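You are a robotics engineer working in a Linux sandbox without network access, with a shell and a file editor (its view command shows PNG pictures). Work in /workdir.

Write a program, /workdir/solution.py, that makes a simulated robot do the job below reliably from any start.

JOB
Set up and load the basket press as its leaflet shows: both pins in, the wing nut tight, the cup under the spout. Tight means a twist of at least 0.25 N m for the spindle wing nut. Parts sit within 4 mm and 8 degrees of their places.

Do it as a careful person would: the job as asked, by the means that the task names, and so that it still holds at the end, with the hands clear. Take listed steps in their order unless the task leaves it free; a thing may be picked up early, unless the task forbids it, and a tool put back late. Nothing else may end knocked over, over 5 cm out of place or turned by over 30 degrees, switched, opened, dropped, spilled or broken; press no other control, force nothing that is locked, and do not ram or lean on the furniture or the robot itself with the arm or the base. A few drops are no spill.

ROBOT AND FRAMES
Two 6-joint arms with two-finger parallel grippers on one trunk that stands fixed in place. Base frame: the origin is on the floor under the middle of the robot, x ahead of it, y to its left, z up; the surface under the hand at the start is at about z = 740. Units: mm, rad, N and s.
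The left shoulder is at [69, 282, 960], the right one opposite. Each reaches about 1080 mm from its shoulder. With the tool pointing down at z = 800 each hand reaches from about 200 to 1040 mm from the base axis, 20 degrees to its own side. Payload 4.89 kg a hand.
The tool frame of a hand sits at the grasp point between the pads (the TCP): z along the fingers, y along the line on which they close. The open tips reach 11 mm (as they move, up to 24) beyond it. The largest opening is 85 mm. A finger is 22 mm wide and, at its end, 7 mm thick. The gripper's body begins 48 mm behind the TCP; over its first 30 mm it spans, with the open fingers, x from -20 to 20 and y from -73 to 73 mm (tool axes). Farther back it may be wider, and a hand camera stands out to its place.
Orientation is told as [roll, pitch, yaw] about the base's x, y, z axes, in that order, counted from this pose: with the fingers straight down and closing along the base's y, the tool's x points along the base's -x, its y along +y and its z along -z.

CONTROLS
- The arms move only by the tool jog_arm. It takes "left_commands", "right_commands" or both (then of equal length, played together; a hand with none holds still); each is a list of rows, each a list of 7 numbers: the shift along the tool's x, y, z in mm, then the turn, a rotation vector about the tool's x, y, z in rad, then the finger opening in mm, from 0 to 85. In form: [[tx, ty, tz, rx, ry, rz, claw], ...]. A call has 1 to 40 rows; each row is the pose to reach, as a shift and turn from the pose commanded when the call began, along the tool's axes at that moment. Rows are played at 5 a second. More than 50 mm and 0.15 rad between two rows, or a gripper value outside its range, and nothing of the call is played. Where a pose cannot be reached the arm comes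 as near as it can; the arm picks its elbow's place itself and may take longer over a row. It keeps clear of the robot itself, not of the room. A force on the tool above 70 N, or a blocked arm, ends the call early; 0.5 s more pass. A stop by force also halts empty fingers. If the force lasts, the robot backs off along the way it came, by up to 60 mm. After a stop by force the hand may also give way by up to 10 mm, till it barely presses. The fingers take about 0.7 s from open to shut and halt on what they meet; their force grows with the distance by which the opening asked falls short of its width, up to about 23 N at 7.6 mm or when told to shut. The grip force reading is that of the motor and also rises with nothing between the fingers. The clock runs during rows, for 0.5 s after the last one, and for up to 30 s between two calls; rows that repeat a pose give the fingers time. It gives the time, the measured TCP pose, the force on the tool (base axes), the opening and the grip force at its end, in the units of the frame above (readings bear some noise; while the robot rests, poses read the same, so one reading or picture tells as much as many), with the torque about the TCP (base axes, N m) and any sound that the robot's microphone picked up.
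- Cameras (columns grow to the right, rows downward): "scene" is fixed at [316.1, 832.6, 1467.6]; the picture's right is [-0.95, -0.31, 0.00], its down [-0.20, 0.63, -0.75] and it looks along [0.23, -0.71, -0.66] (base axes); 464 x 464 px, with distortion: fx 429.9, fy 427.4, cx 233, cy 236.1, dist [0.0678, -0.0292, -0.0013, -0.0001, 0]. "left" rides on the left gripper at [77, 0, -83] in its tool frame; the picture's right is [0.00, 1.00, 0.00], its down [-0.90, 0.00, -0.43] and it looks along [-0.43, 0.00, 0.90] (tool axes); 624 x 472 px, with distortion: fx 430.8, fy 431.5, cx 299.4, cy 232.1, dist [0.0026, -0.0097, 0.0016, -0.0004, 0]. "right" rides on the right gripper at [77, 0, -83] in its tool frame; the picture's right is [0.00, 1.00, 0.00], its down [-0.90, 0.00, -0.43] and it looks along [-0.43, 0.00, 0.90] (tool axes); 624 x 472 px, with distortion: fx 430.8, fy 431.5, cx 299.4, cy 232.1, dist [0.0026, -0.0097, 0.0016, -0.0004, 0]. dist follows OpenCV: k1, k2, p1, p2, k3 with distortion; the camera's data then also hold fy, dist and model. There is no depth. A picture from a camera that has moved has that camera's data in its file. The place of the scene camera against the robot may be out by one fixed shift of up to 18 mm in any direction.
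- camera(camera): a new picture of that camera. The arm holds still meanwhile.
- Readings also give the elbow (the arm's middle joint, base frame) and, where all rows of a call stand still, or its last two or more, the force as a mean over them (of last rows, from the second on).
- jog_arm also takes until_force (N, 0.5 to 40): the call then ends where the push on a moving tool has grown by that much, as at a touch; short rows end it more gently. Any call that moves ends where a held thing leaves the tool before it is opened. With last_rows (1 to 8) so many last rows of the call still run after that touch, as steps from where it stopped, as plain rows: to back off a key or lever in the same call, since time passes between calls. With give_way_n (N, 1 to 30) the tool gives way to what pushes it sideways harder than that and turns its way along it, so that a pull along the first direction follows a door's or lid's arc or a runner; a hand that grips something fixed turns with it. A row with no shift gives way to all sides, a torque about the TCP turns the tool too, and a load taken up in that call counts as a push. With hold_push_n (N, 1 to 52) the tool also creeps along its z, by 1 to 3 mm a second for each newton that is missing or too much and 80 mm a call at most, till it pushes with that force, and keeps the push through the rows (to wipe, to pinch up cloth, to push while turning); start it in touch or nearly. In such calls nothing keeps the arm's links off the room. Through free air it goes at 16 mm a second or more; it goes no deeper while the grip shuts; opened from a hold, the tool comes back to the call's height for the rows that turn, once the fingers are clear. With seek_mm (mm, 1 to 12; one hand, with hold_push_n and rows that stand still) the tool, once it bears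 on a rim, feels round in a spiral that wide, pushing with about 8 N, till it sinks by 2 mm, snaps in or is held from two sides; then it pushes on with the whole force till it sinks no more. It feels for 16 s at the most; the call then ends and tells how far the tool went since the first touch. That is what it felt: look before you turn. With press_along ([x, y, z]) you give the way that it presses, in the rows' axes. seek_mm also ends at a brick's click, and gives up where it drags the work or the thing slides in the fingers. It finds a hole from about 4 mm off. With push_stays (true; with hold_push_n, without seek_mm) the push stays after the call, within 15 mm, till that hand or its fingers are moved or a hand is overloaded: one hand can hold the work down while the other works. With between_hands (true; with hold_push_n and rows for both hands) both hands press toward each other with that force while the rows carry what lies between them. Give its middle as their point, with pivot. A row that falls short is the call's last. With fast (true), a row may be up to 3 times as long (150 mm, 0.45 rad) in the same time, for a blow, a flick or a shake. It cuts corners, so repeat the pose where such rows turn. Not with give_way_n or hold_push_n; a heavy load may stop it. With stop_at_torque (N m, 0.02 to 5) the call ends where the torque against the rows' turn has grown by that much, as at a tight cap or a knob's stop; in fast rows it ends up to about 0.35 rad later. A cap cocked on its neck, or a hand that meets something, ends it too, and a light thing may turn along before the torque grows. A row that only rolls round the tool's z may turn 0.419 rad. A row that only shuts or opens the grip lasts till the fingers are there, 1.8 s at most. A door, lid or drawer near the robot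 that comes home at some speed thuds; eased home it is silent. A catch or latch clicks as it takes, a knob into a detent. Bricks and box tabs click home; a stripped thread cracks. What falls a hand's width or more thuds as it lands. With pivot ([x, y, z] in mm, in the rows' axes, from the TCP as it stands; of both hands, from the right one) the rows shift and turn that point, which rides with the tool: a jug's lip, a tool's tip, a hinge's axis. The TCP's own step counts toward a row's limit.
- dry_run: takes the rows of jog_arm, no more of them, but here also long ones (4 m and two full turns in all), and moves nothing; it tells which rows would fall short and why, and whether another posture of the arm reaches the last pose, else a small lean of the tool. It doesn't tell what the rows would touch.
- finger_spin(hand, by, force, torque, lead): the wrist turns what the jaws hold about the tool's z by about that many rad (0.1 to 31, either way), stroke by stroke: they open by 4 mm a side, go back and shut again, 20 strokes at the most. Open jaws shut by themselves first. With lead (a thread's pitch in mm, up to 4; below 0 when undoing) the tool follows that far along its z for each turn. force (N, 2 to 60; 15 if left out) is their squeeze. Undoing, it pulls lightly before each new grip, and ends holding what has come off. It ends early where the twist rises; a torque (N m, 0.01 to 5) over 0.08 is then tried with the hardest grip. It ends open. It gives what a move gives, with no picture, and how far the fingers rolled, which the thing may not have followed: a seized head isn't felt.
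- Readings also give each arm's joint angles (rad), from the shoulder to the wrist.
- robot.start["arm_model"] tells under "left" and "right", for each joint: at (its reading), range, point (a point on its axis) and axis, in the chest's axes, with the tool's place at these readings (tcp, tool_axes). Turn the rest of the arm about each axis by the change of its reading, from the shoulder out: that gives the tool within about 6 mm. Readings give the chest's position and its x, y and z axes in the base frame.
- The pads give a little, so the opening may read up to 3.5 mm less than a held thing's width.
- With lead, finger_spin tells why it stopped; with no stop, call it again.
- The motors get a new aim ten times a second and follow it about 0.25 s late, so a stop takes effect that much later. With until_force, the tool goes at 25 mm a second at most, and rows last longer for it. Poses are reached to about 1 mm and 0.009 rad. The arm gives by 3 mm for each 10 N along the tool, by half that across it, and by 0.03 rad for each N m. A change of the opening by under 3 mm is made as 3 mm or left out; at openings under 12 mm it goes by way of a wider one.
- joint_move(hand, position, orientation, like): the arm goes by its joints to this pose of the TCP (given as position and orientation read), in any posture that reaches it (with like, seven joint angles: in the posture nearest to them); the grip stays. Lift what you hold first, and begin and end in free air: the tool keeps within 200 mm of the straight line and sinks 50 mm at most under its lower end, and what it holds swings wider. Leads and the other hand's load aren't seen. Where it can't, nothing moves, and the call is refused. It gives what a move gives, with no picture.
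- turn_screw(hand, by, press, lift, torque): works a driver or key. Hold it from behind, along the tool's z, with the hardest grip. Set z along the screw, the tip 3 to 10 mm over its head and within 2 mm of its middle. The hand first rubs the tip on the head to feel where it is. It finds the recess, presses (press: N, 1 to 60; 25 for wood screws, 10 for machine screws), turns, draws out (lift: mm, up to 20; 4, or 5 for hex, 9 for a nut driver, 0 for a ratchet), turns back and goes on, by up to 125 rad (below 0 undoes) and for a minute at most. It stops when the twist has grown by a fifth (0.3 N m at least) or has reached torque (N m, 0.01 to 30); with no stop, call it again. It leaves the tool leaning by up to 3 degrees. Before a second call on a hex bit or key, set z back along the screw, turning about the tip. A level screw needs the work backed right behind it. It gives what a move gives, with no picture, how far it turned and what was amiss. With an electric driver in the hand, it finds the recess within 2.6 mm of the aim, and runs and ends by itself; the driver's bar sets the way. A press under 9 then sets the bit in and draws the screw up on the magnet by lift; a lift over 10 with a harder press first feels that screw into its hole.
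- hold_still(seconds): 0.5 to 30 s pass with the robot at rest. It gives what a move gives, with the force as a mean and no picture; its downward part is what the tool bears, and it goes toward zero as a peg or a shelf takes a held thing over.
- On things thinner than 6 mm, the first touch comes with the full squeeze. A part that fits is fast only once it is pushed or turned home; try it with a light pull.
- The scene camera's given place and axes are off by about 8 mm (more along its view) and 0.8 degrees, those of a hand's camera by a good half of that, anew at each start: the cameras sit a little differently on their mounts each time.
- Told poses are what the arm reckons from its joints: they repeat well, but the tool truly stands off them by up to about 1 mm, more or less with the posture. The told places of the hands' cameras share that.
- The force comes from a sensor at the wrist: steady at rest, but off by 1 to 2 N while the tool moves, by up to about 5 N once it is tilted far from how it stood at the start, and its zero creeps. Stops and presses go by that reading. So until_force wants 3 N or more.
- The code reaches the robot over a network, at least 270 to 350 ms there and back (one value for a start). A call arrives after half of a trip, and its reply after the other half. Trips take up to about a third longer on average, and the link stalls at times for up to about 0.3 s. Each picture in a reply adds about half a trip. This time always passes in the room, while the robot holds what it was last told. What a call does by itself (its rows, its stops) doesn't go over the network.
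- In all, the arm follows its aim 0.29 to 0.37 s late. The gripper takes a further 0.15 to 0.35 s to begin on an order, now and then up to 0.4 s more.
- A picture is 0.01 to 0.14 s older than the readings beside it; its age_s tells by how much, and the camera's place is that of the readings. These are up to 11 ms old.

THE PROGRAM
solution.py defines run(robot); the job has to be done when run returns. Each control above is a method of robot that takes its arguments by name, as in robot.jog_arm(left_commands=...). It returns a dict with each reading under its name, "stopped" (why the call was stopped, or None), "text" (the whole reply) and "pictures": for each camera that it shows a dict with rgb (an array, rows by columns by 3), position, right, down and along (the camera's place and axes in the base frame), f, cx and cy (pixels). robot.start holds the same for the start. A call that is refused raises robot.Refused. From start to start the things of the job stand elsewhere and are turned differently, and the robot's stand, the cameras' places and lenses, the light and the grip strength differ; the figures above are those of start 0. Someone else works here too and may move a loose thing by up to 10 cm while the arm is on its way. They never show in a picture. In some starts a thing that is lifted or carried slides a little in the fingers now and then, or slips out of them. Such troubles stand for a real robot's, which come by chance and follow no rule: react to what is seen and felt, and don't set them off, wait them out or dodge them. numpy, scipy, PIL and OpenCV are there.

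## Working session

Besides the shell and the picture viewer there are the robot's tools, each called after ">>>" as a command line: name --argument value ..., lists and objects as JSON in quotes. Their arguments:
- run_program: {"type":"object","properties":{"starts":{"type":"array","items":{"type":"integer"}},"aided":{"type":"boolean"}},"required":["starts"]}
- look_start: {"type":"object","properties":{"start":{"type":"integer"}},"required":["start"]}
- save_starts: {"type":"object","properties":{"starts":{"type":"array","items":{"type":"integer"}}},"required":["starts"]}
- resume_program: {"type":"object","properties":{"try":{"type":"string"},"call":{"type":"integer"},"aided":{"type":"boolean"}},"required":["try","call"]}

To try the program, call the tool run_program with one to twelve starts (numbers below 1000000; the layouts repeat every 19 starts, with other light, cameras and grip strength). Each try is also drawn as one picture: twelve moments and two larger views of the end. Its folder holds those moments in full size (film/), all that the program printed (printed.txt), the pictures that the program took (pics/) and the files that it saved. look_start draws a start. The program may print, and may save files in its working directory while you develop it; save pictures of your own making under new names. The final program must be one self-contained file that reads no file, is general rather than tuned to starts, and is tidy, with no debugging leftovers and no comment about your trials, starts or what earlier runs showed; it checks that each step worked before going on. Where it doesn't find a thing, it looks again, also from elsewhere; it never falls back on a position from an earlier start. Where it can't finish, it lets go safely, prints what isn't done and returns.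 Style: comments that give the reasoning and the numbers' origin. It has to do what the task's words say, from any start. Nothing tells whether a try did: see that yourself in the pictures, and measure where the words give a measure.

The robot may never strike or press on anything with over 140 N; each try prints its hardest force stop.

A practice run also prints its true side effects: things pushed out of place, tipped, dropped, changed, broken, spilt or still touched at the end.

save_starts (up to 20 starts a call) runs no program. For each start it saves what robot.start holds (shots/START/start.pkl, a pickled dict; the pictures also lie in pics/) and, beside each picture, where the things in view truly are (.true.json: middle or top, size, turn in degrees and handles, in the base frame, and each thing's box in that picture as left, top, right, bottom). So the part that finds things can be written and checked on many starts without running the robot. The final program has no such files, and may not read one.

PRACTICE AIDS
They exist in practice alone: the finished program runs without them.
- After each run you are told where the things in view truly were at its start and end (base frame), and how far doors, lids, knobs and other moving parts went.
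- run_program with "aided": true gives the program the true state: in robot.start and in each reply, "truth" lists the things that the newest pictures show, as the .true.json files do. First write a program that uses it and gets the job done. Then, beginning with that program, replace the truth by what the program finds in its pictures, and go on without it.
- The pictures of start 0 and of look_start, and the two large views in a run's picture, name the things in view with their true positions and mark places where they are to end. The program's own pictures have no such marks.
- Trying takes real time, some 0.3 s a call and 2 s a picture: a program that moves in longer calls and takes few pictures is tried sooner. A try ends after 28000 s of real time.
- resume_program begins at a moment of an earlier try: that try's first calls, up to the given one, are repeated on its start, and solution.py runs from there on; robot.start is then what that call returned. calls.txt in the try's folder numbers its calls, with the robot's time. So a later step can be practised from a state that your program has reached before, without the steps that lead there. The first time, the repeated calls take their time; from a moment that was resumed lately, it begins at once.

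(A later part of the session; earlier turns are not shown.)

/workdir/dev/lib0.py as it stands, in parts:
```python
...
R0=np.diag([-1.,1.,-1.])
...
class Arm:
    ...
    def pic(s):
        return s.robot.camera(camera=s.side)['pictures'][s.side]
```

View /workdir/view/m1.png

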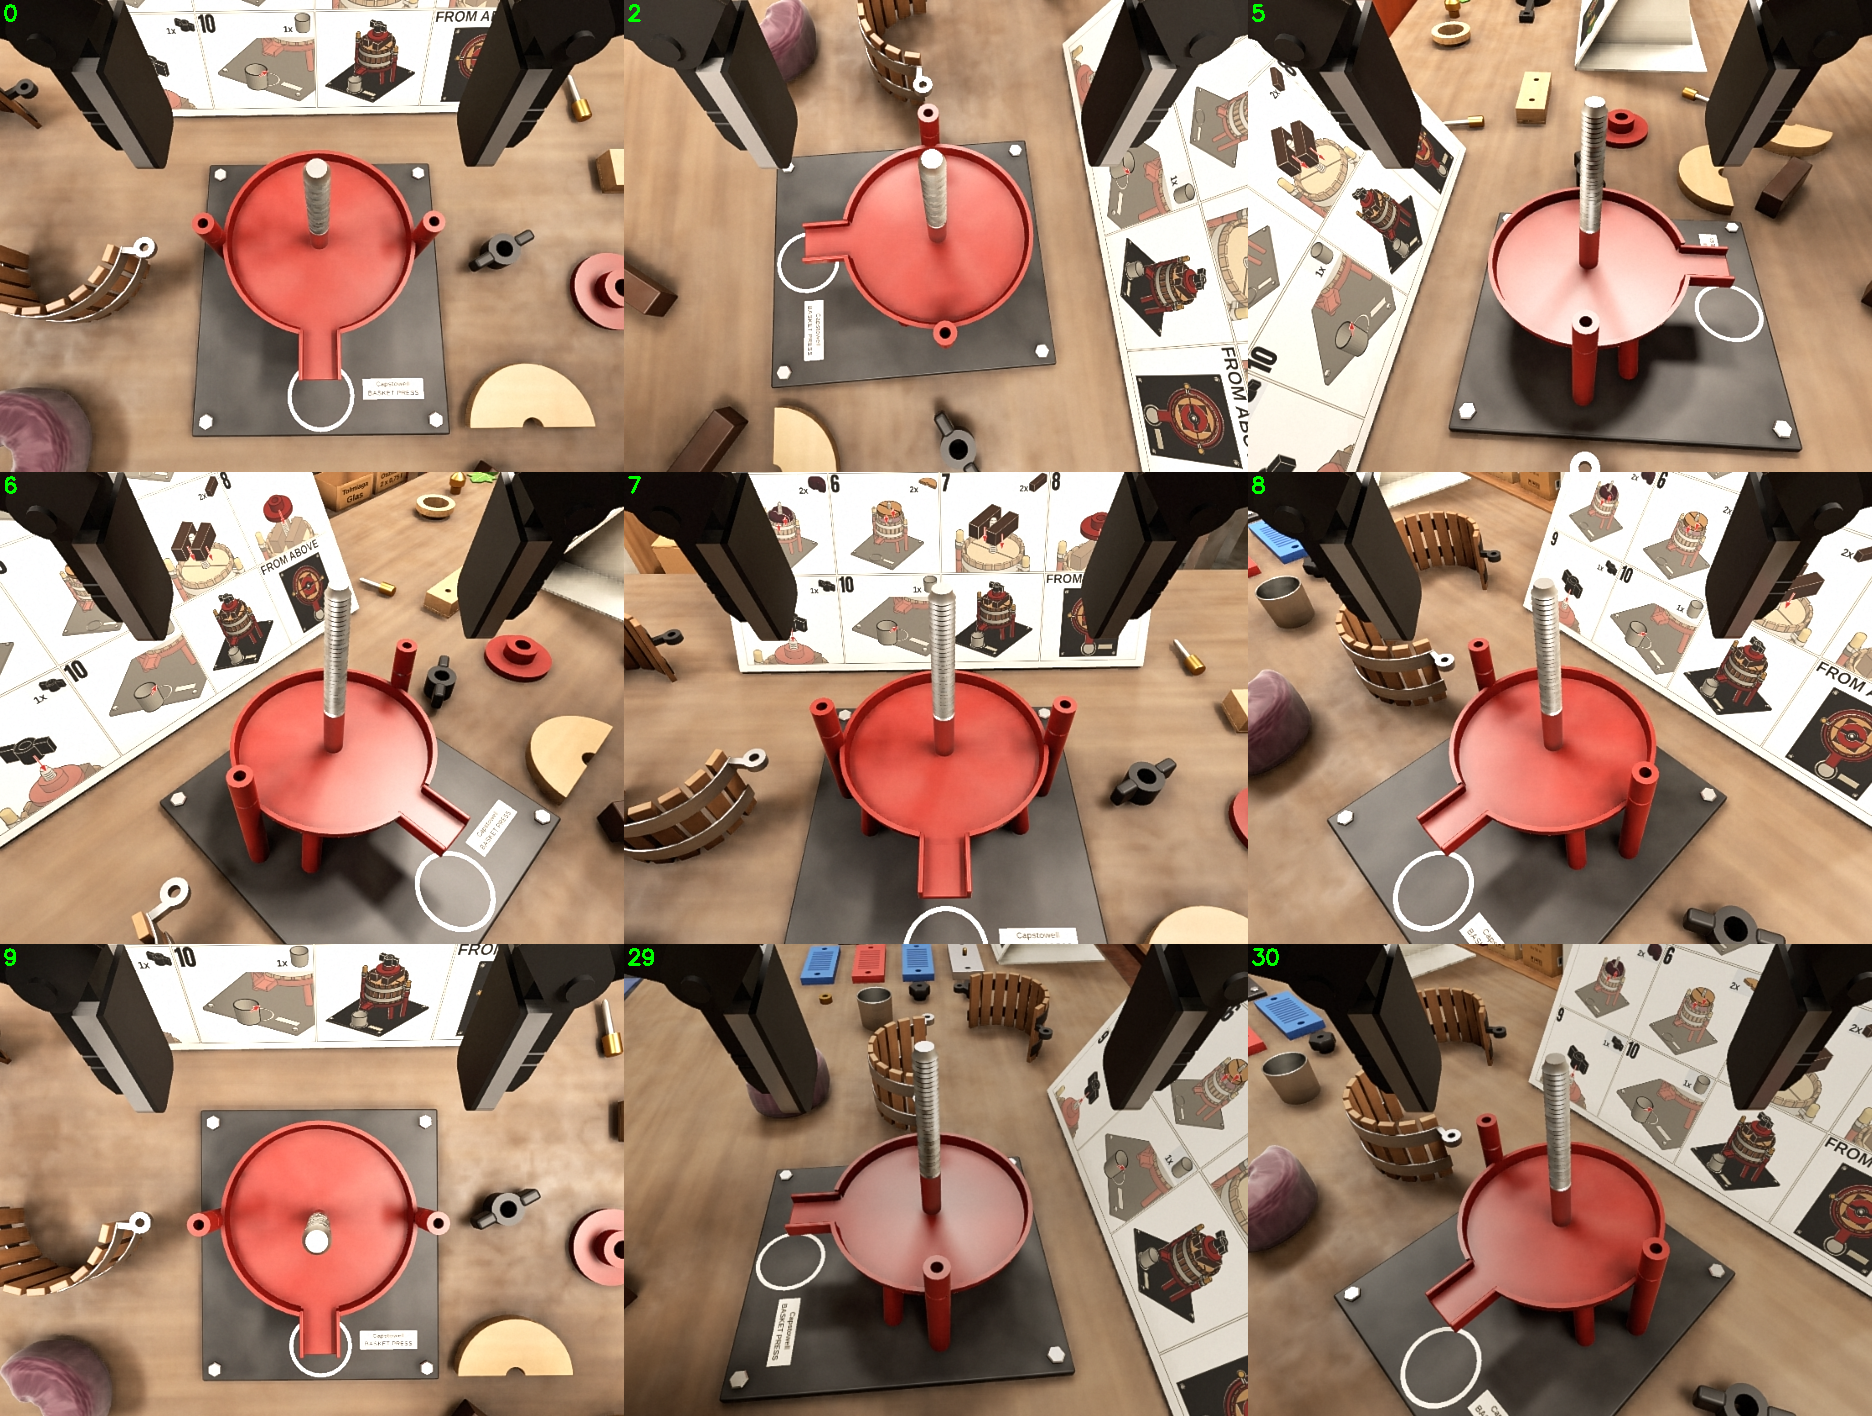

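View /workdir/view/m2.png

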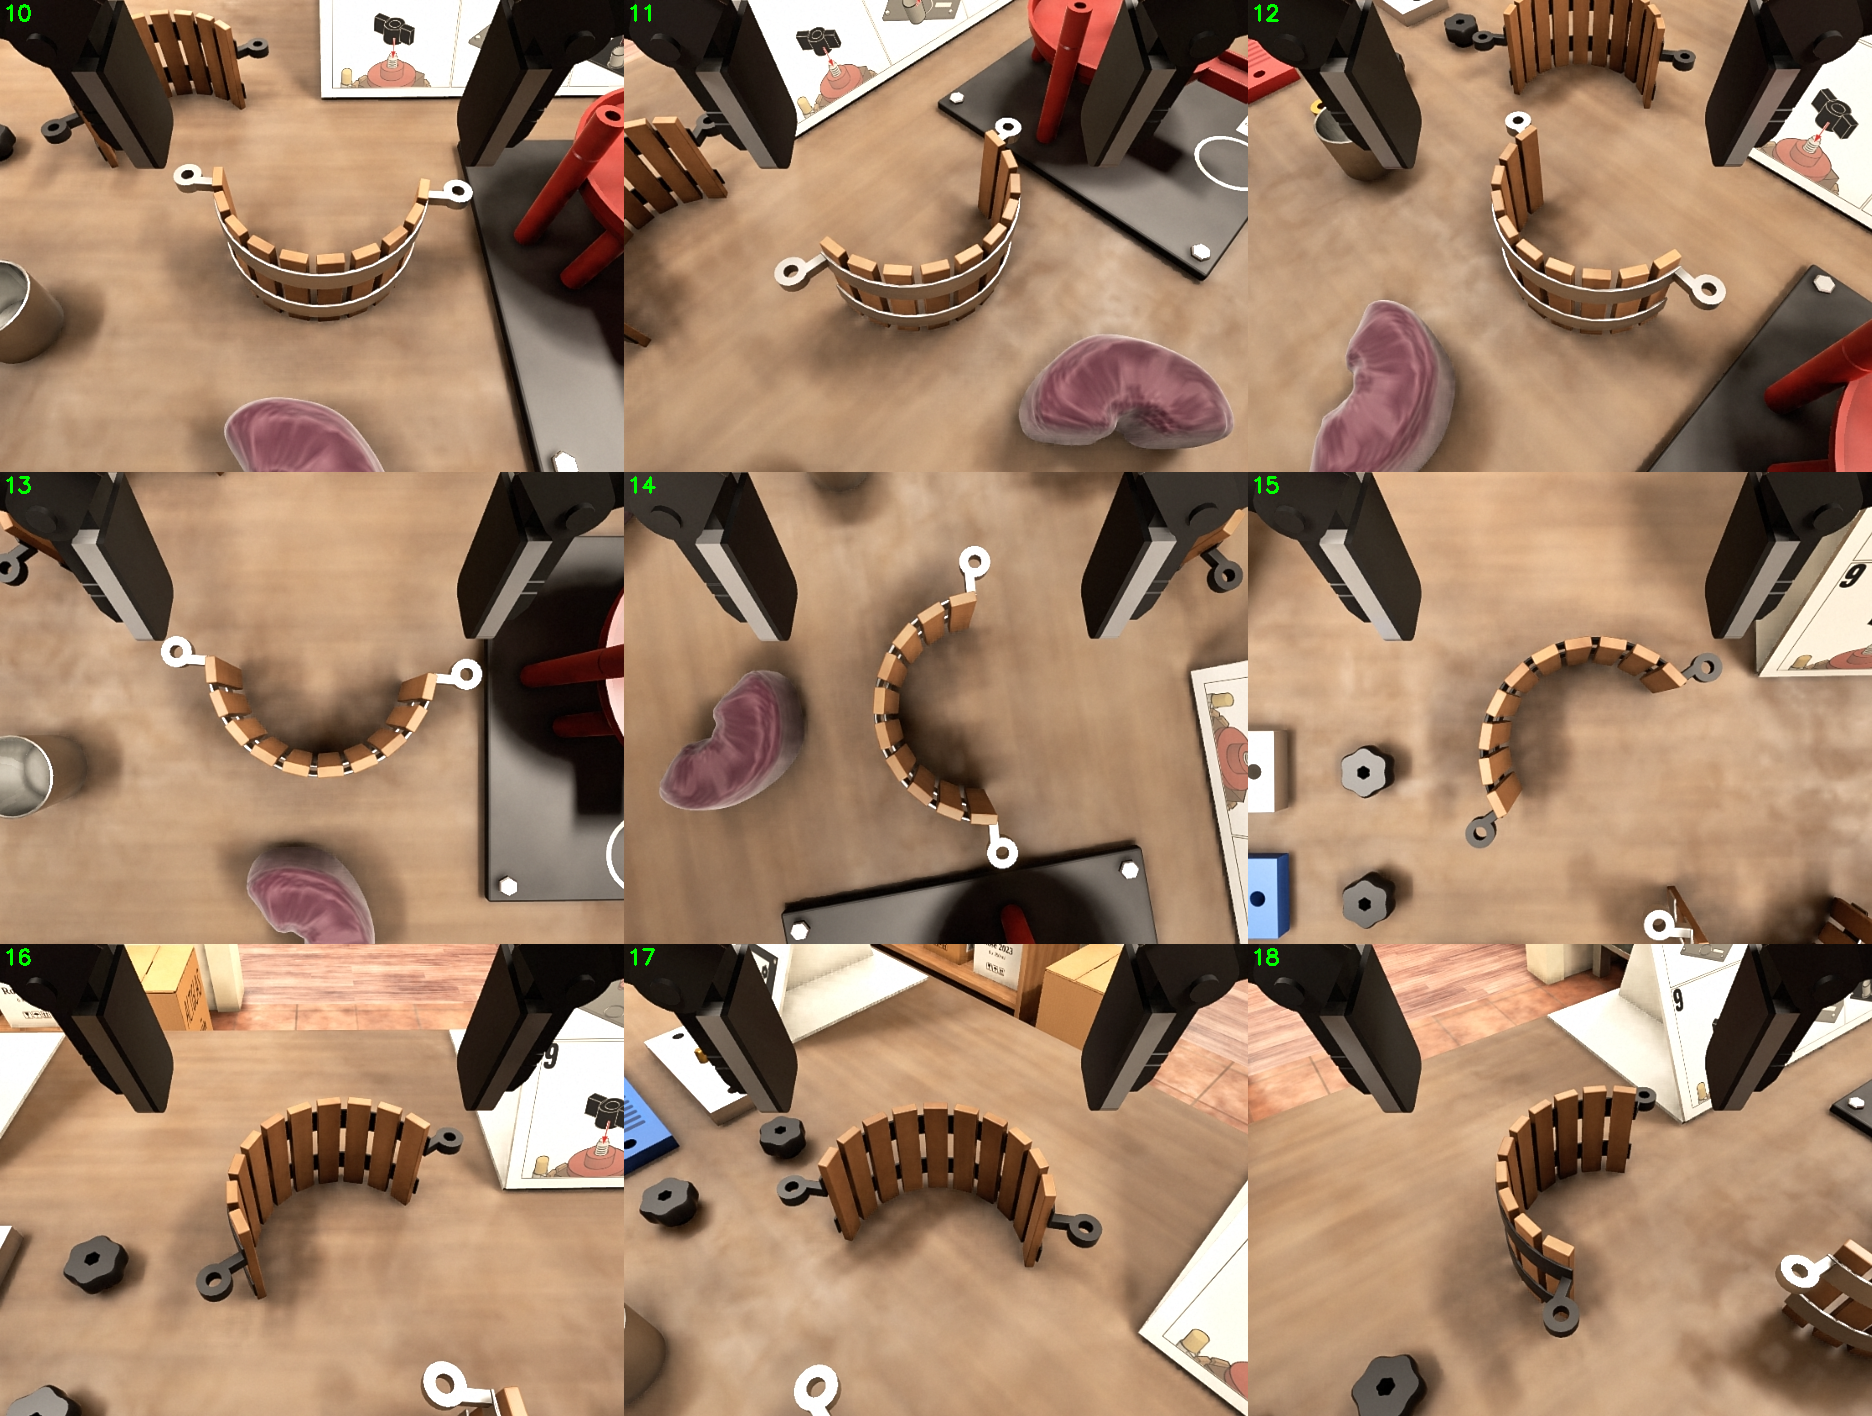

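View /workdir/view/m3.png

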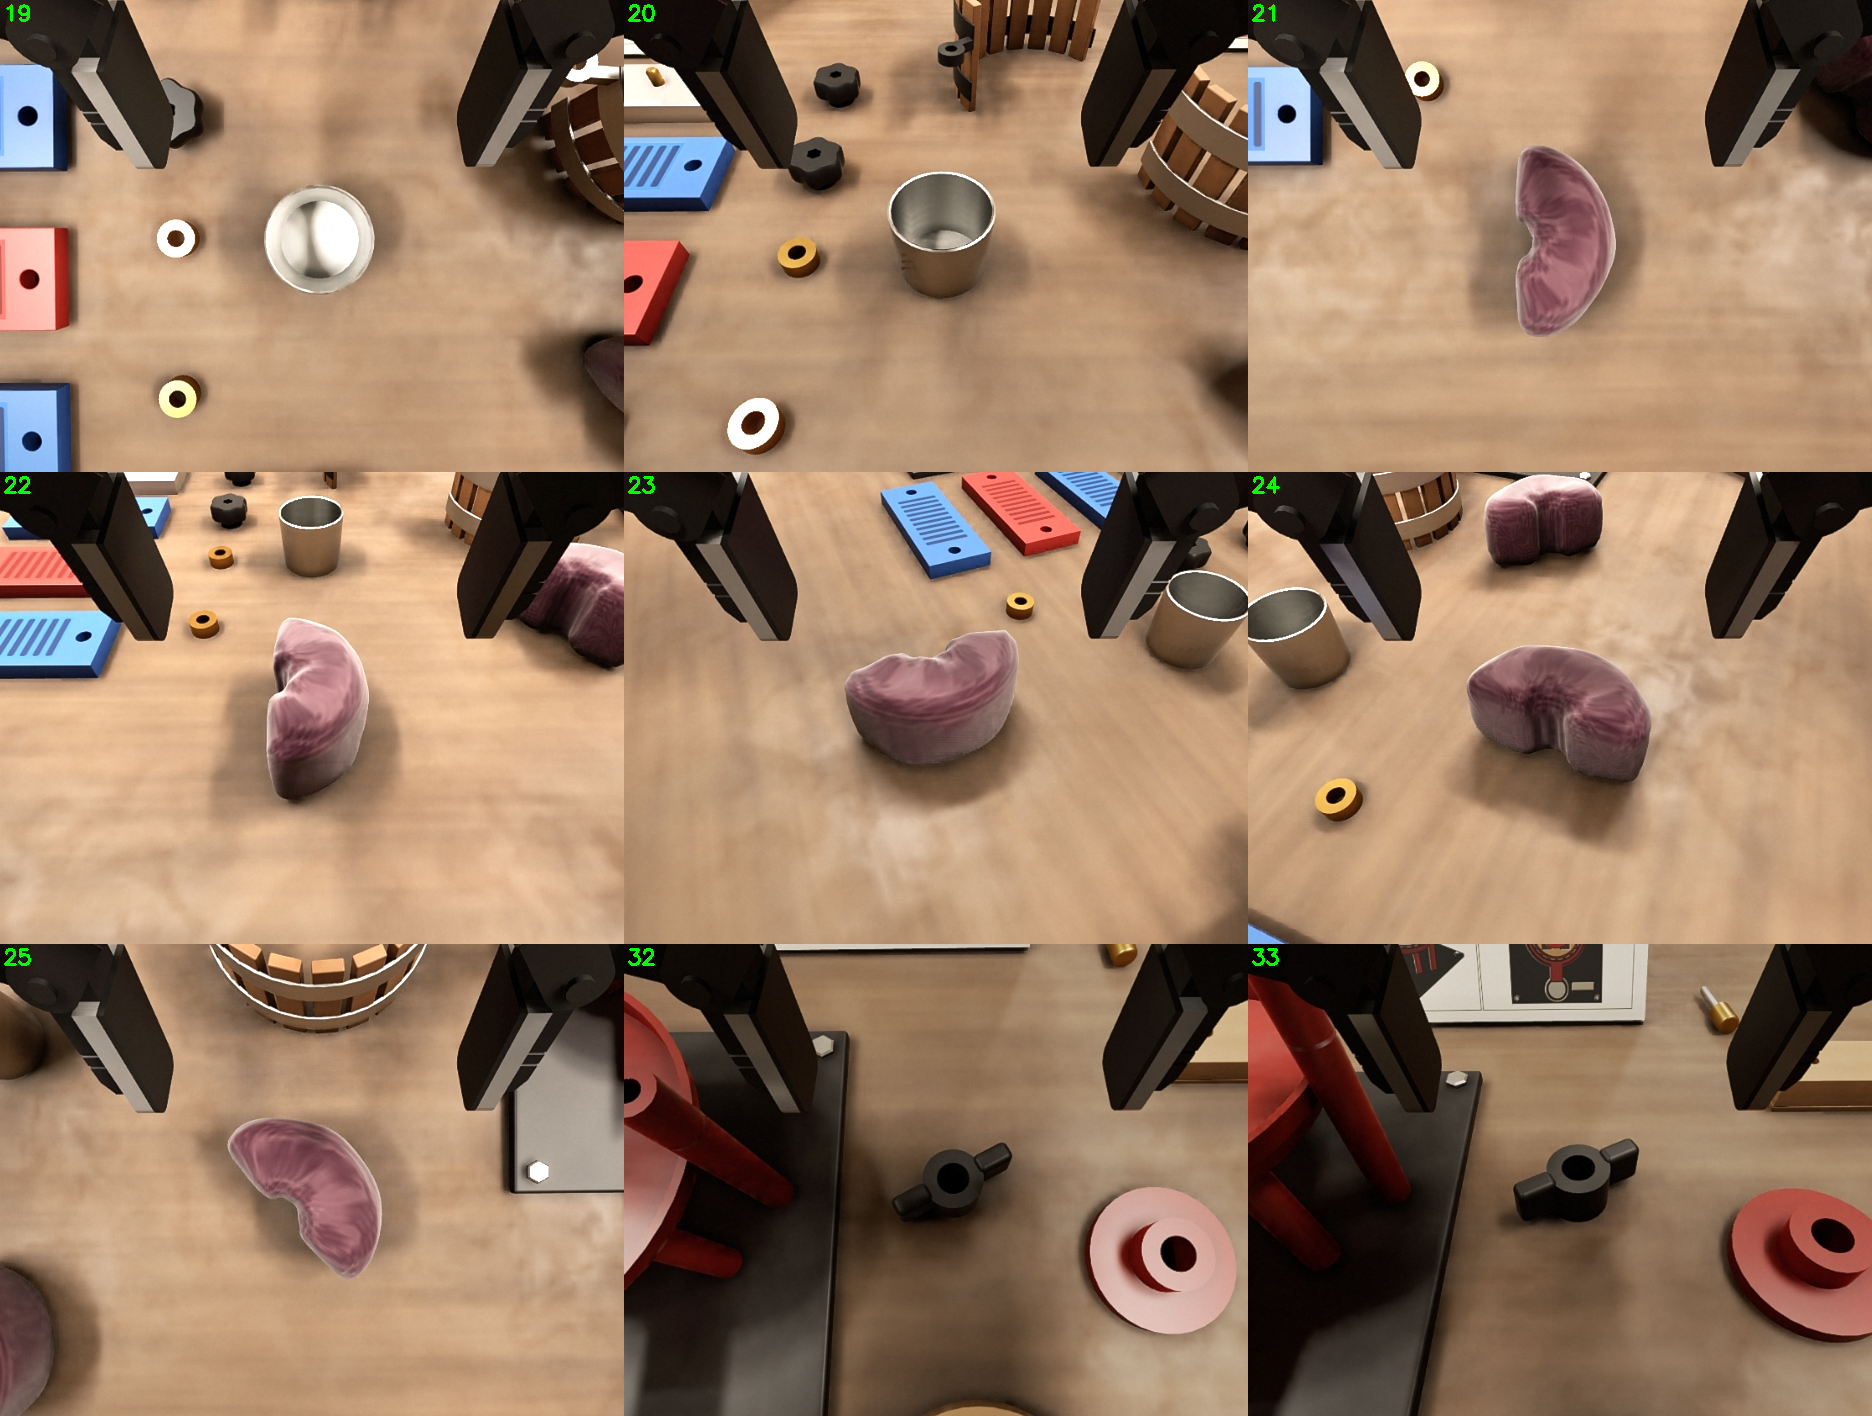

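View /workdir/view/m4.png

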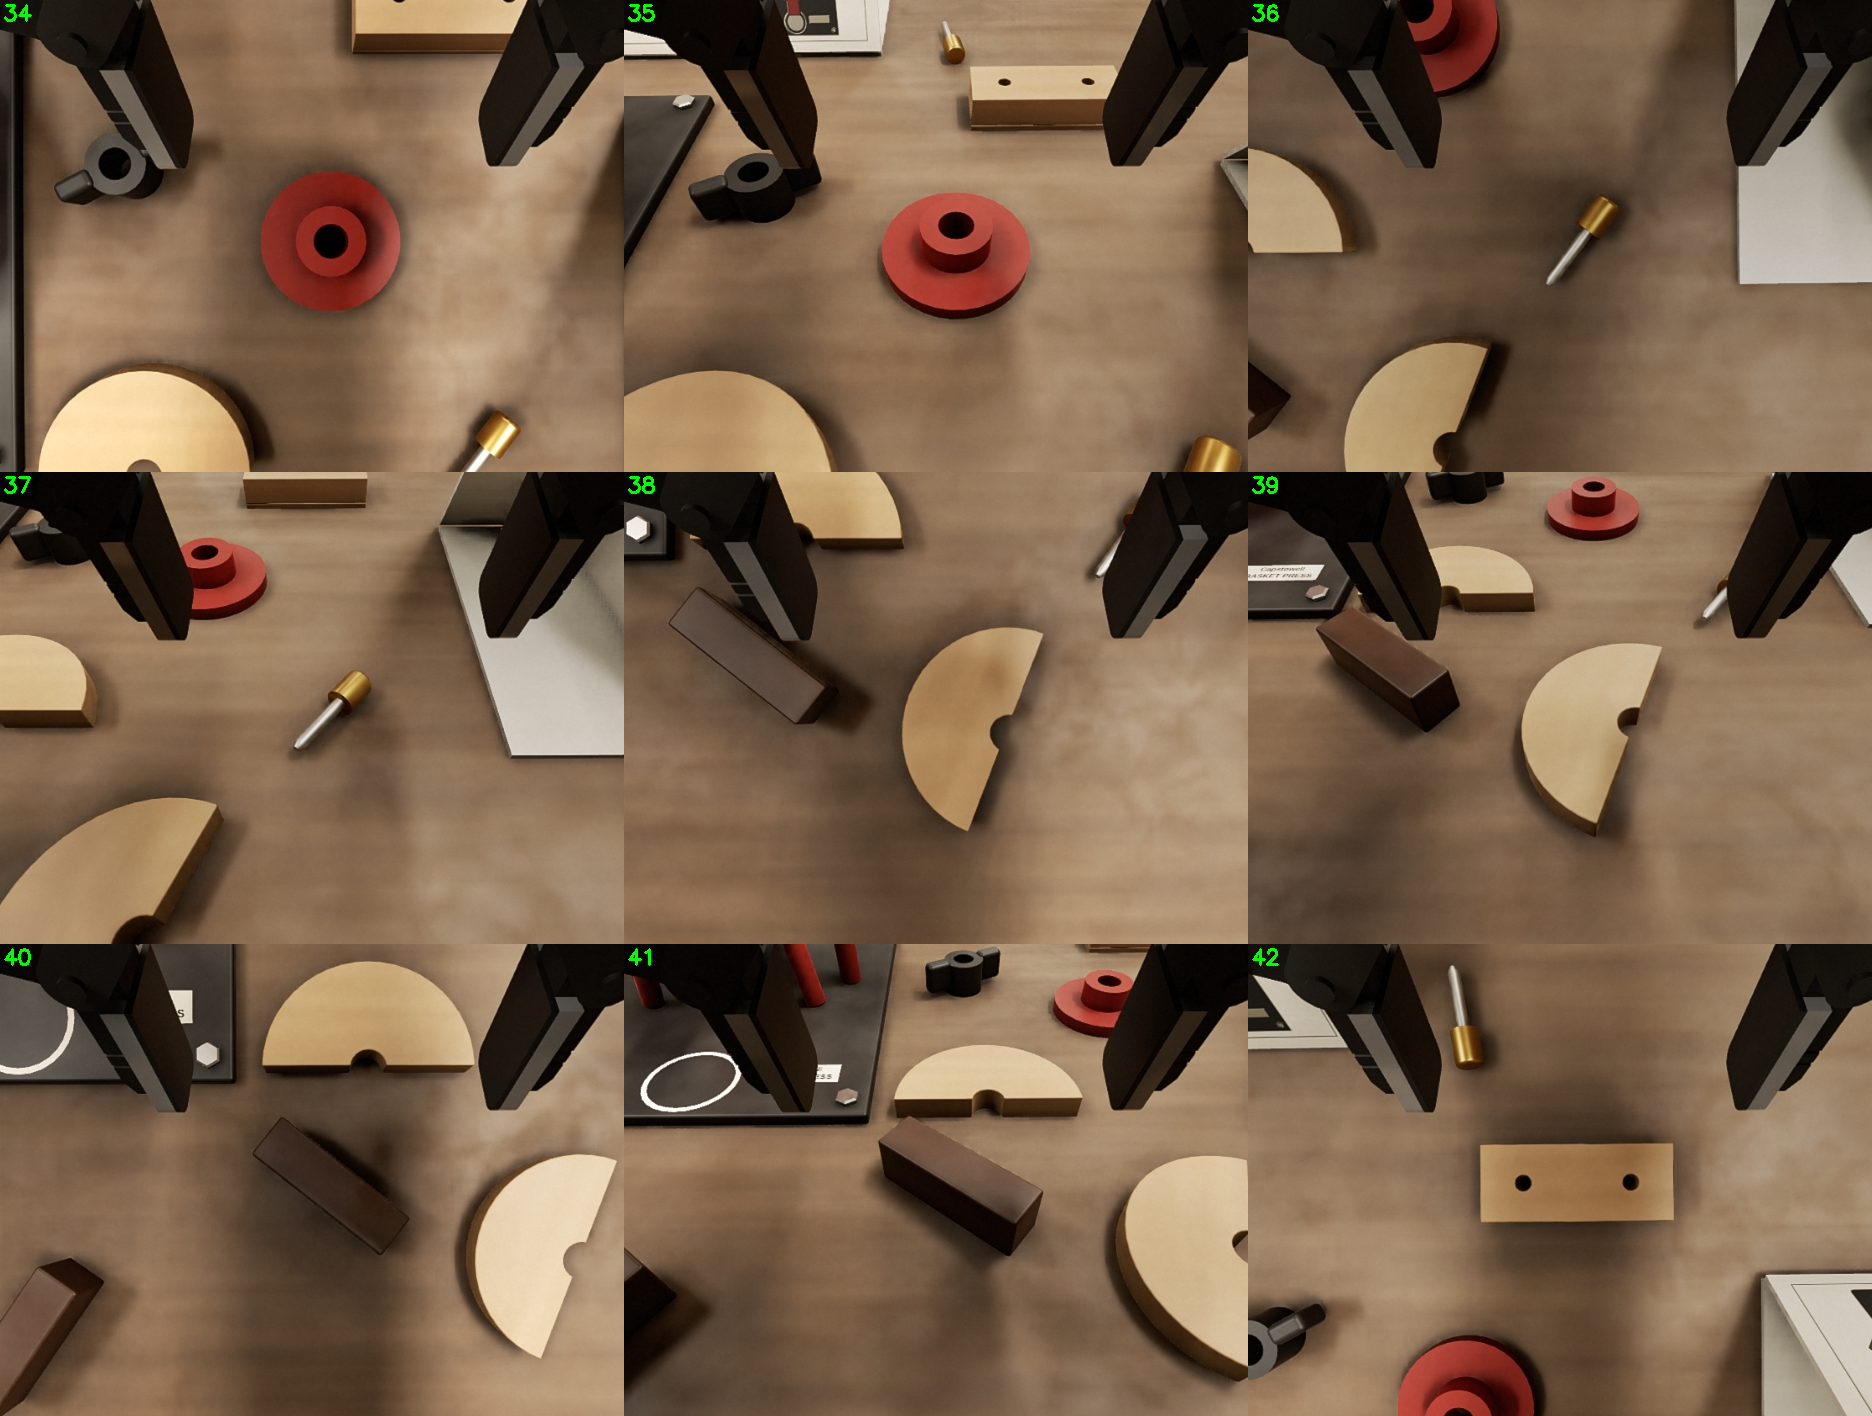

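```bash
cd /workdir; cp runs/005_start0/log.pkl dev/log0.pkl; cat > dev/vis0.py <<'E'
import numpy as np, cv2, pickle
from scipy.spatial.transform import Rotation as Rot
from scipy.optimize import least_squares
from scipy import ndimage
class View:
    def __init__(s,pic,delta=np.zeros(6)):
        s.pic=pic; s.rgb=pic['rgb']; s.k=np.array(pic.get('dist',np.zeros(5)),float)
        s.f=np.array([pic['f'],pic.get('fy',pic['f'])]); s.c=np.array([pic['cx'],pic['cy']])
        A=np.array([pic['right'],pic['down'],pic['along']],float).T
        u,_,vt=np.linalg.svd(A); s.R0=u@vt; s.p0=np.array(pic['position'],float); s.set(delta)
        s.img=cv2.GaussianBlur(s.rgb.astype(np.float32),(0,0),0.7)
    def set(s,d):
        s.R=s.R0@Rot.from_rotvec(d[3:]).as_matrix(); s.p=s.p0+s.R0@d[:3]
    def project(s,P):
        q=(P-s.p)@s.R; x=q[...,0]/q[...,2]; y=q[...,1]/q[...,2]; r=x*x+y*y; k=s.k
        g=1+r*(k[0]+r*(k[1]+r*k[4]))
        return np.stack([x*g+2*k[2]*x*y+k[3]*(r+2*x*x),y*g+k[2]*(r+2*y*y)+2*k[3]*x*y],-1)*s.f+s.c
    def ray(s,uv):
        K=np.array([[s.f[0],0,s.c[0]],[0,s.f[1],s.c[1]],[0,0,1]])
        n=cv2.undistortPoints(np.array(uv,float).reshape(-1,1,2),K,s.k).reshape(-1,2)
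        return np.c_[n,np.ones(len(n))]@s.R.T
    def onplane(s,uv,z):
        d=s.ray(uv); return s.p+d*((z-s.p[2])/d[:,2])[:,None]
def tri(views,uvs):
    A=np.zeros((3,3)); b=np.zeros(3)
    for v,uv in zip(views,uvs):
        d=v.ray(uv)[0]; d/=np.linalg.norm(d); M=np.eye(3)-np.outer(d,d); A+=M; b+=M@v.p
    return np.linalg.solve(A,b)
E
cat > dev/t1.py <<'E'
from vis0 import *
log=pickle.load(open('log0.pkl','rb'))
V=[View(l['pic']) for l in log]
def px(x,y): return np.array([623-x%624,471-y%472],float)
obs={'BL':{0:(220,174),2:(1015,150),5:(1467,410),9:(213,1122),6:(178,798)},'BR':{0:(418,173),2:(1042,350),9:(425,1122),8:(1706,795)},
'FL':{0:(206,421),5:(1782,428),9:(215,1368),8:(1345,817)},'FR':{0:(437,420),2:(784,372),5:(1732,227),9:(426,1366),6:(542,816)},
'pL':{0:(203,222),2:(928,113),5:(1585,322),7:(821,707),9:(199,1224),6:(239,775),8:(1479,645)},'pR':{0:(434,221),2:(945,333),7:(1065,705),9:(438,1223),6:(407,645),8:(1645,772)},
'sp':{0:(316,166),2:(932,159),5:(1595,102),7:(942,587),9:(316,1241)},'ring':{0:(321,398),2:(808,263),5:(1729,313),9:(320,1346),6:(455,890),8:(1433,890)},
'spbase':{5:(1589,262),6:(333,745),7:(944,747),8:(1553,742)},
'spoutL':{0:(300,379),2:(804,224),7:(918,896),5:(1734,282),8:(1418,822)},'spoutR':{0:(341,379),2:(805,264),7:(971,896),5:(1726,247),6:(468,821)},
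'sl1':{10:(188,174),11:(791,270),12:(1518,120),13:(176,651),14:(974,562)},'sl2':{10:(458,191),11:(1008,127),12:(1709,289),13:(466,673),14:(1002,852)},
'bl1':{15:(1480,831),16:(214,1280),17:(792,1186)},'bl2':{15:(1706,666),16:(450,1137),17:(1084,1227),18:(1646,1098)},
}
names=list(obs); X=np.array([tri([V[i] for i in obs[n]],[px(*p) for p in obs[n].values()]) for n in names])
def res(x):
    for v in V[:26]: v.set(x[:6]*[1,1,1,.01,.01,.01])
    r=[]
    for k,n in enumerate(names):
        for i,p in obs[n].items(): r+=list(V[i].project(x[6+3*k:9+3*k])-px(*p))
    return np.r_[r,x[:6]*0.02]
s=least_squares(res,np.r_[np.zeros(6),X.ravel()],loss='soft_l1')
print(s.x[:6].round(2),np.std(s.fun))
for k,n in enumerate(names): print(n,s.x[6+3*k:9+3*k].round(1),X[k].round(1))
E
cd dev; python3 t1.py
```

```text
[-2.    0.25 -6.05 -0.23 -0.36  0.38] 0.6915017204961688
BL [715.  153.9 751.5] [712.9 154.4 752.9]
BR [715.4 -30.4 749.7] [713.7 -26.9 747.1]
FL [500.8 152.8 750.5] [502.6 152.8 750.8]
FR [501.4 -31.8 750. ] [504.5 -29.  750.8]
pL [635.8 137.6 850.5] [635.2 138.2 849.4]
pR [636.  -15.4 850.7] [635.7 -11.8 849.1]
sp [635.8  61.1 935.2] [635.8  63.1 932.1]
ring [518.8  60.7 745.6] [520.4  61.8 746. ]
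spbase [635.9  61.4 806. ] [637.   63.6 805. ]
spoutL [534.5  75.  807. ] [535.6  75.8 806.5]
spoutR [534.9  45.8 806.1] [537.2  46.9 806.7]
sl1 [644.6 350.1 800.7] [642.1 350.2 800.4]
sl2 [633.  198.3 799.5] [631.8 202.3 798.8]
bl1 [693.2 446.6 791.3] [693.4 448.  790. ]
bl2 [782.  323.2 792.1] [781.4 327.4 790.1]
```

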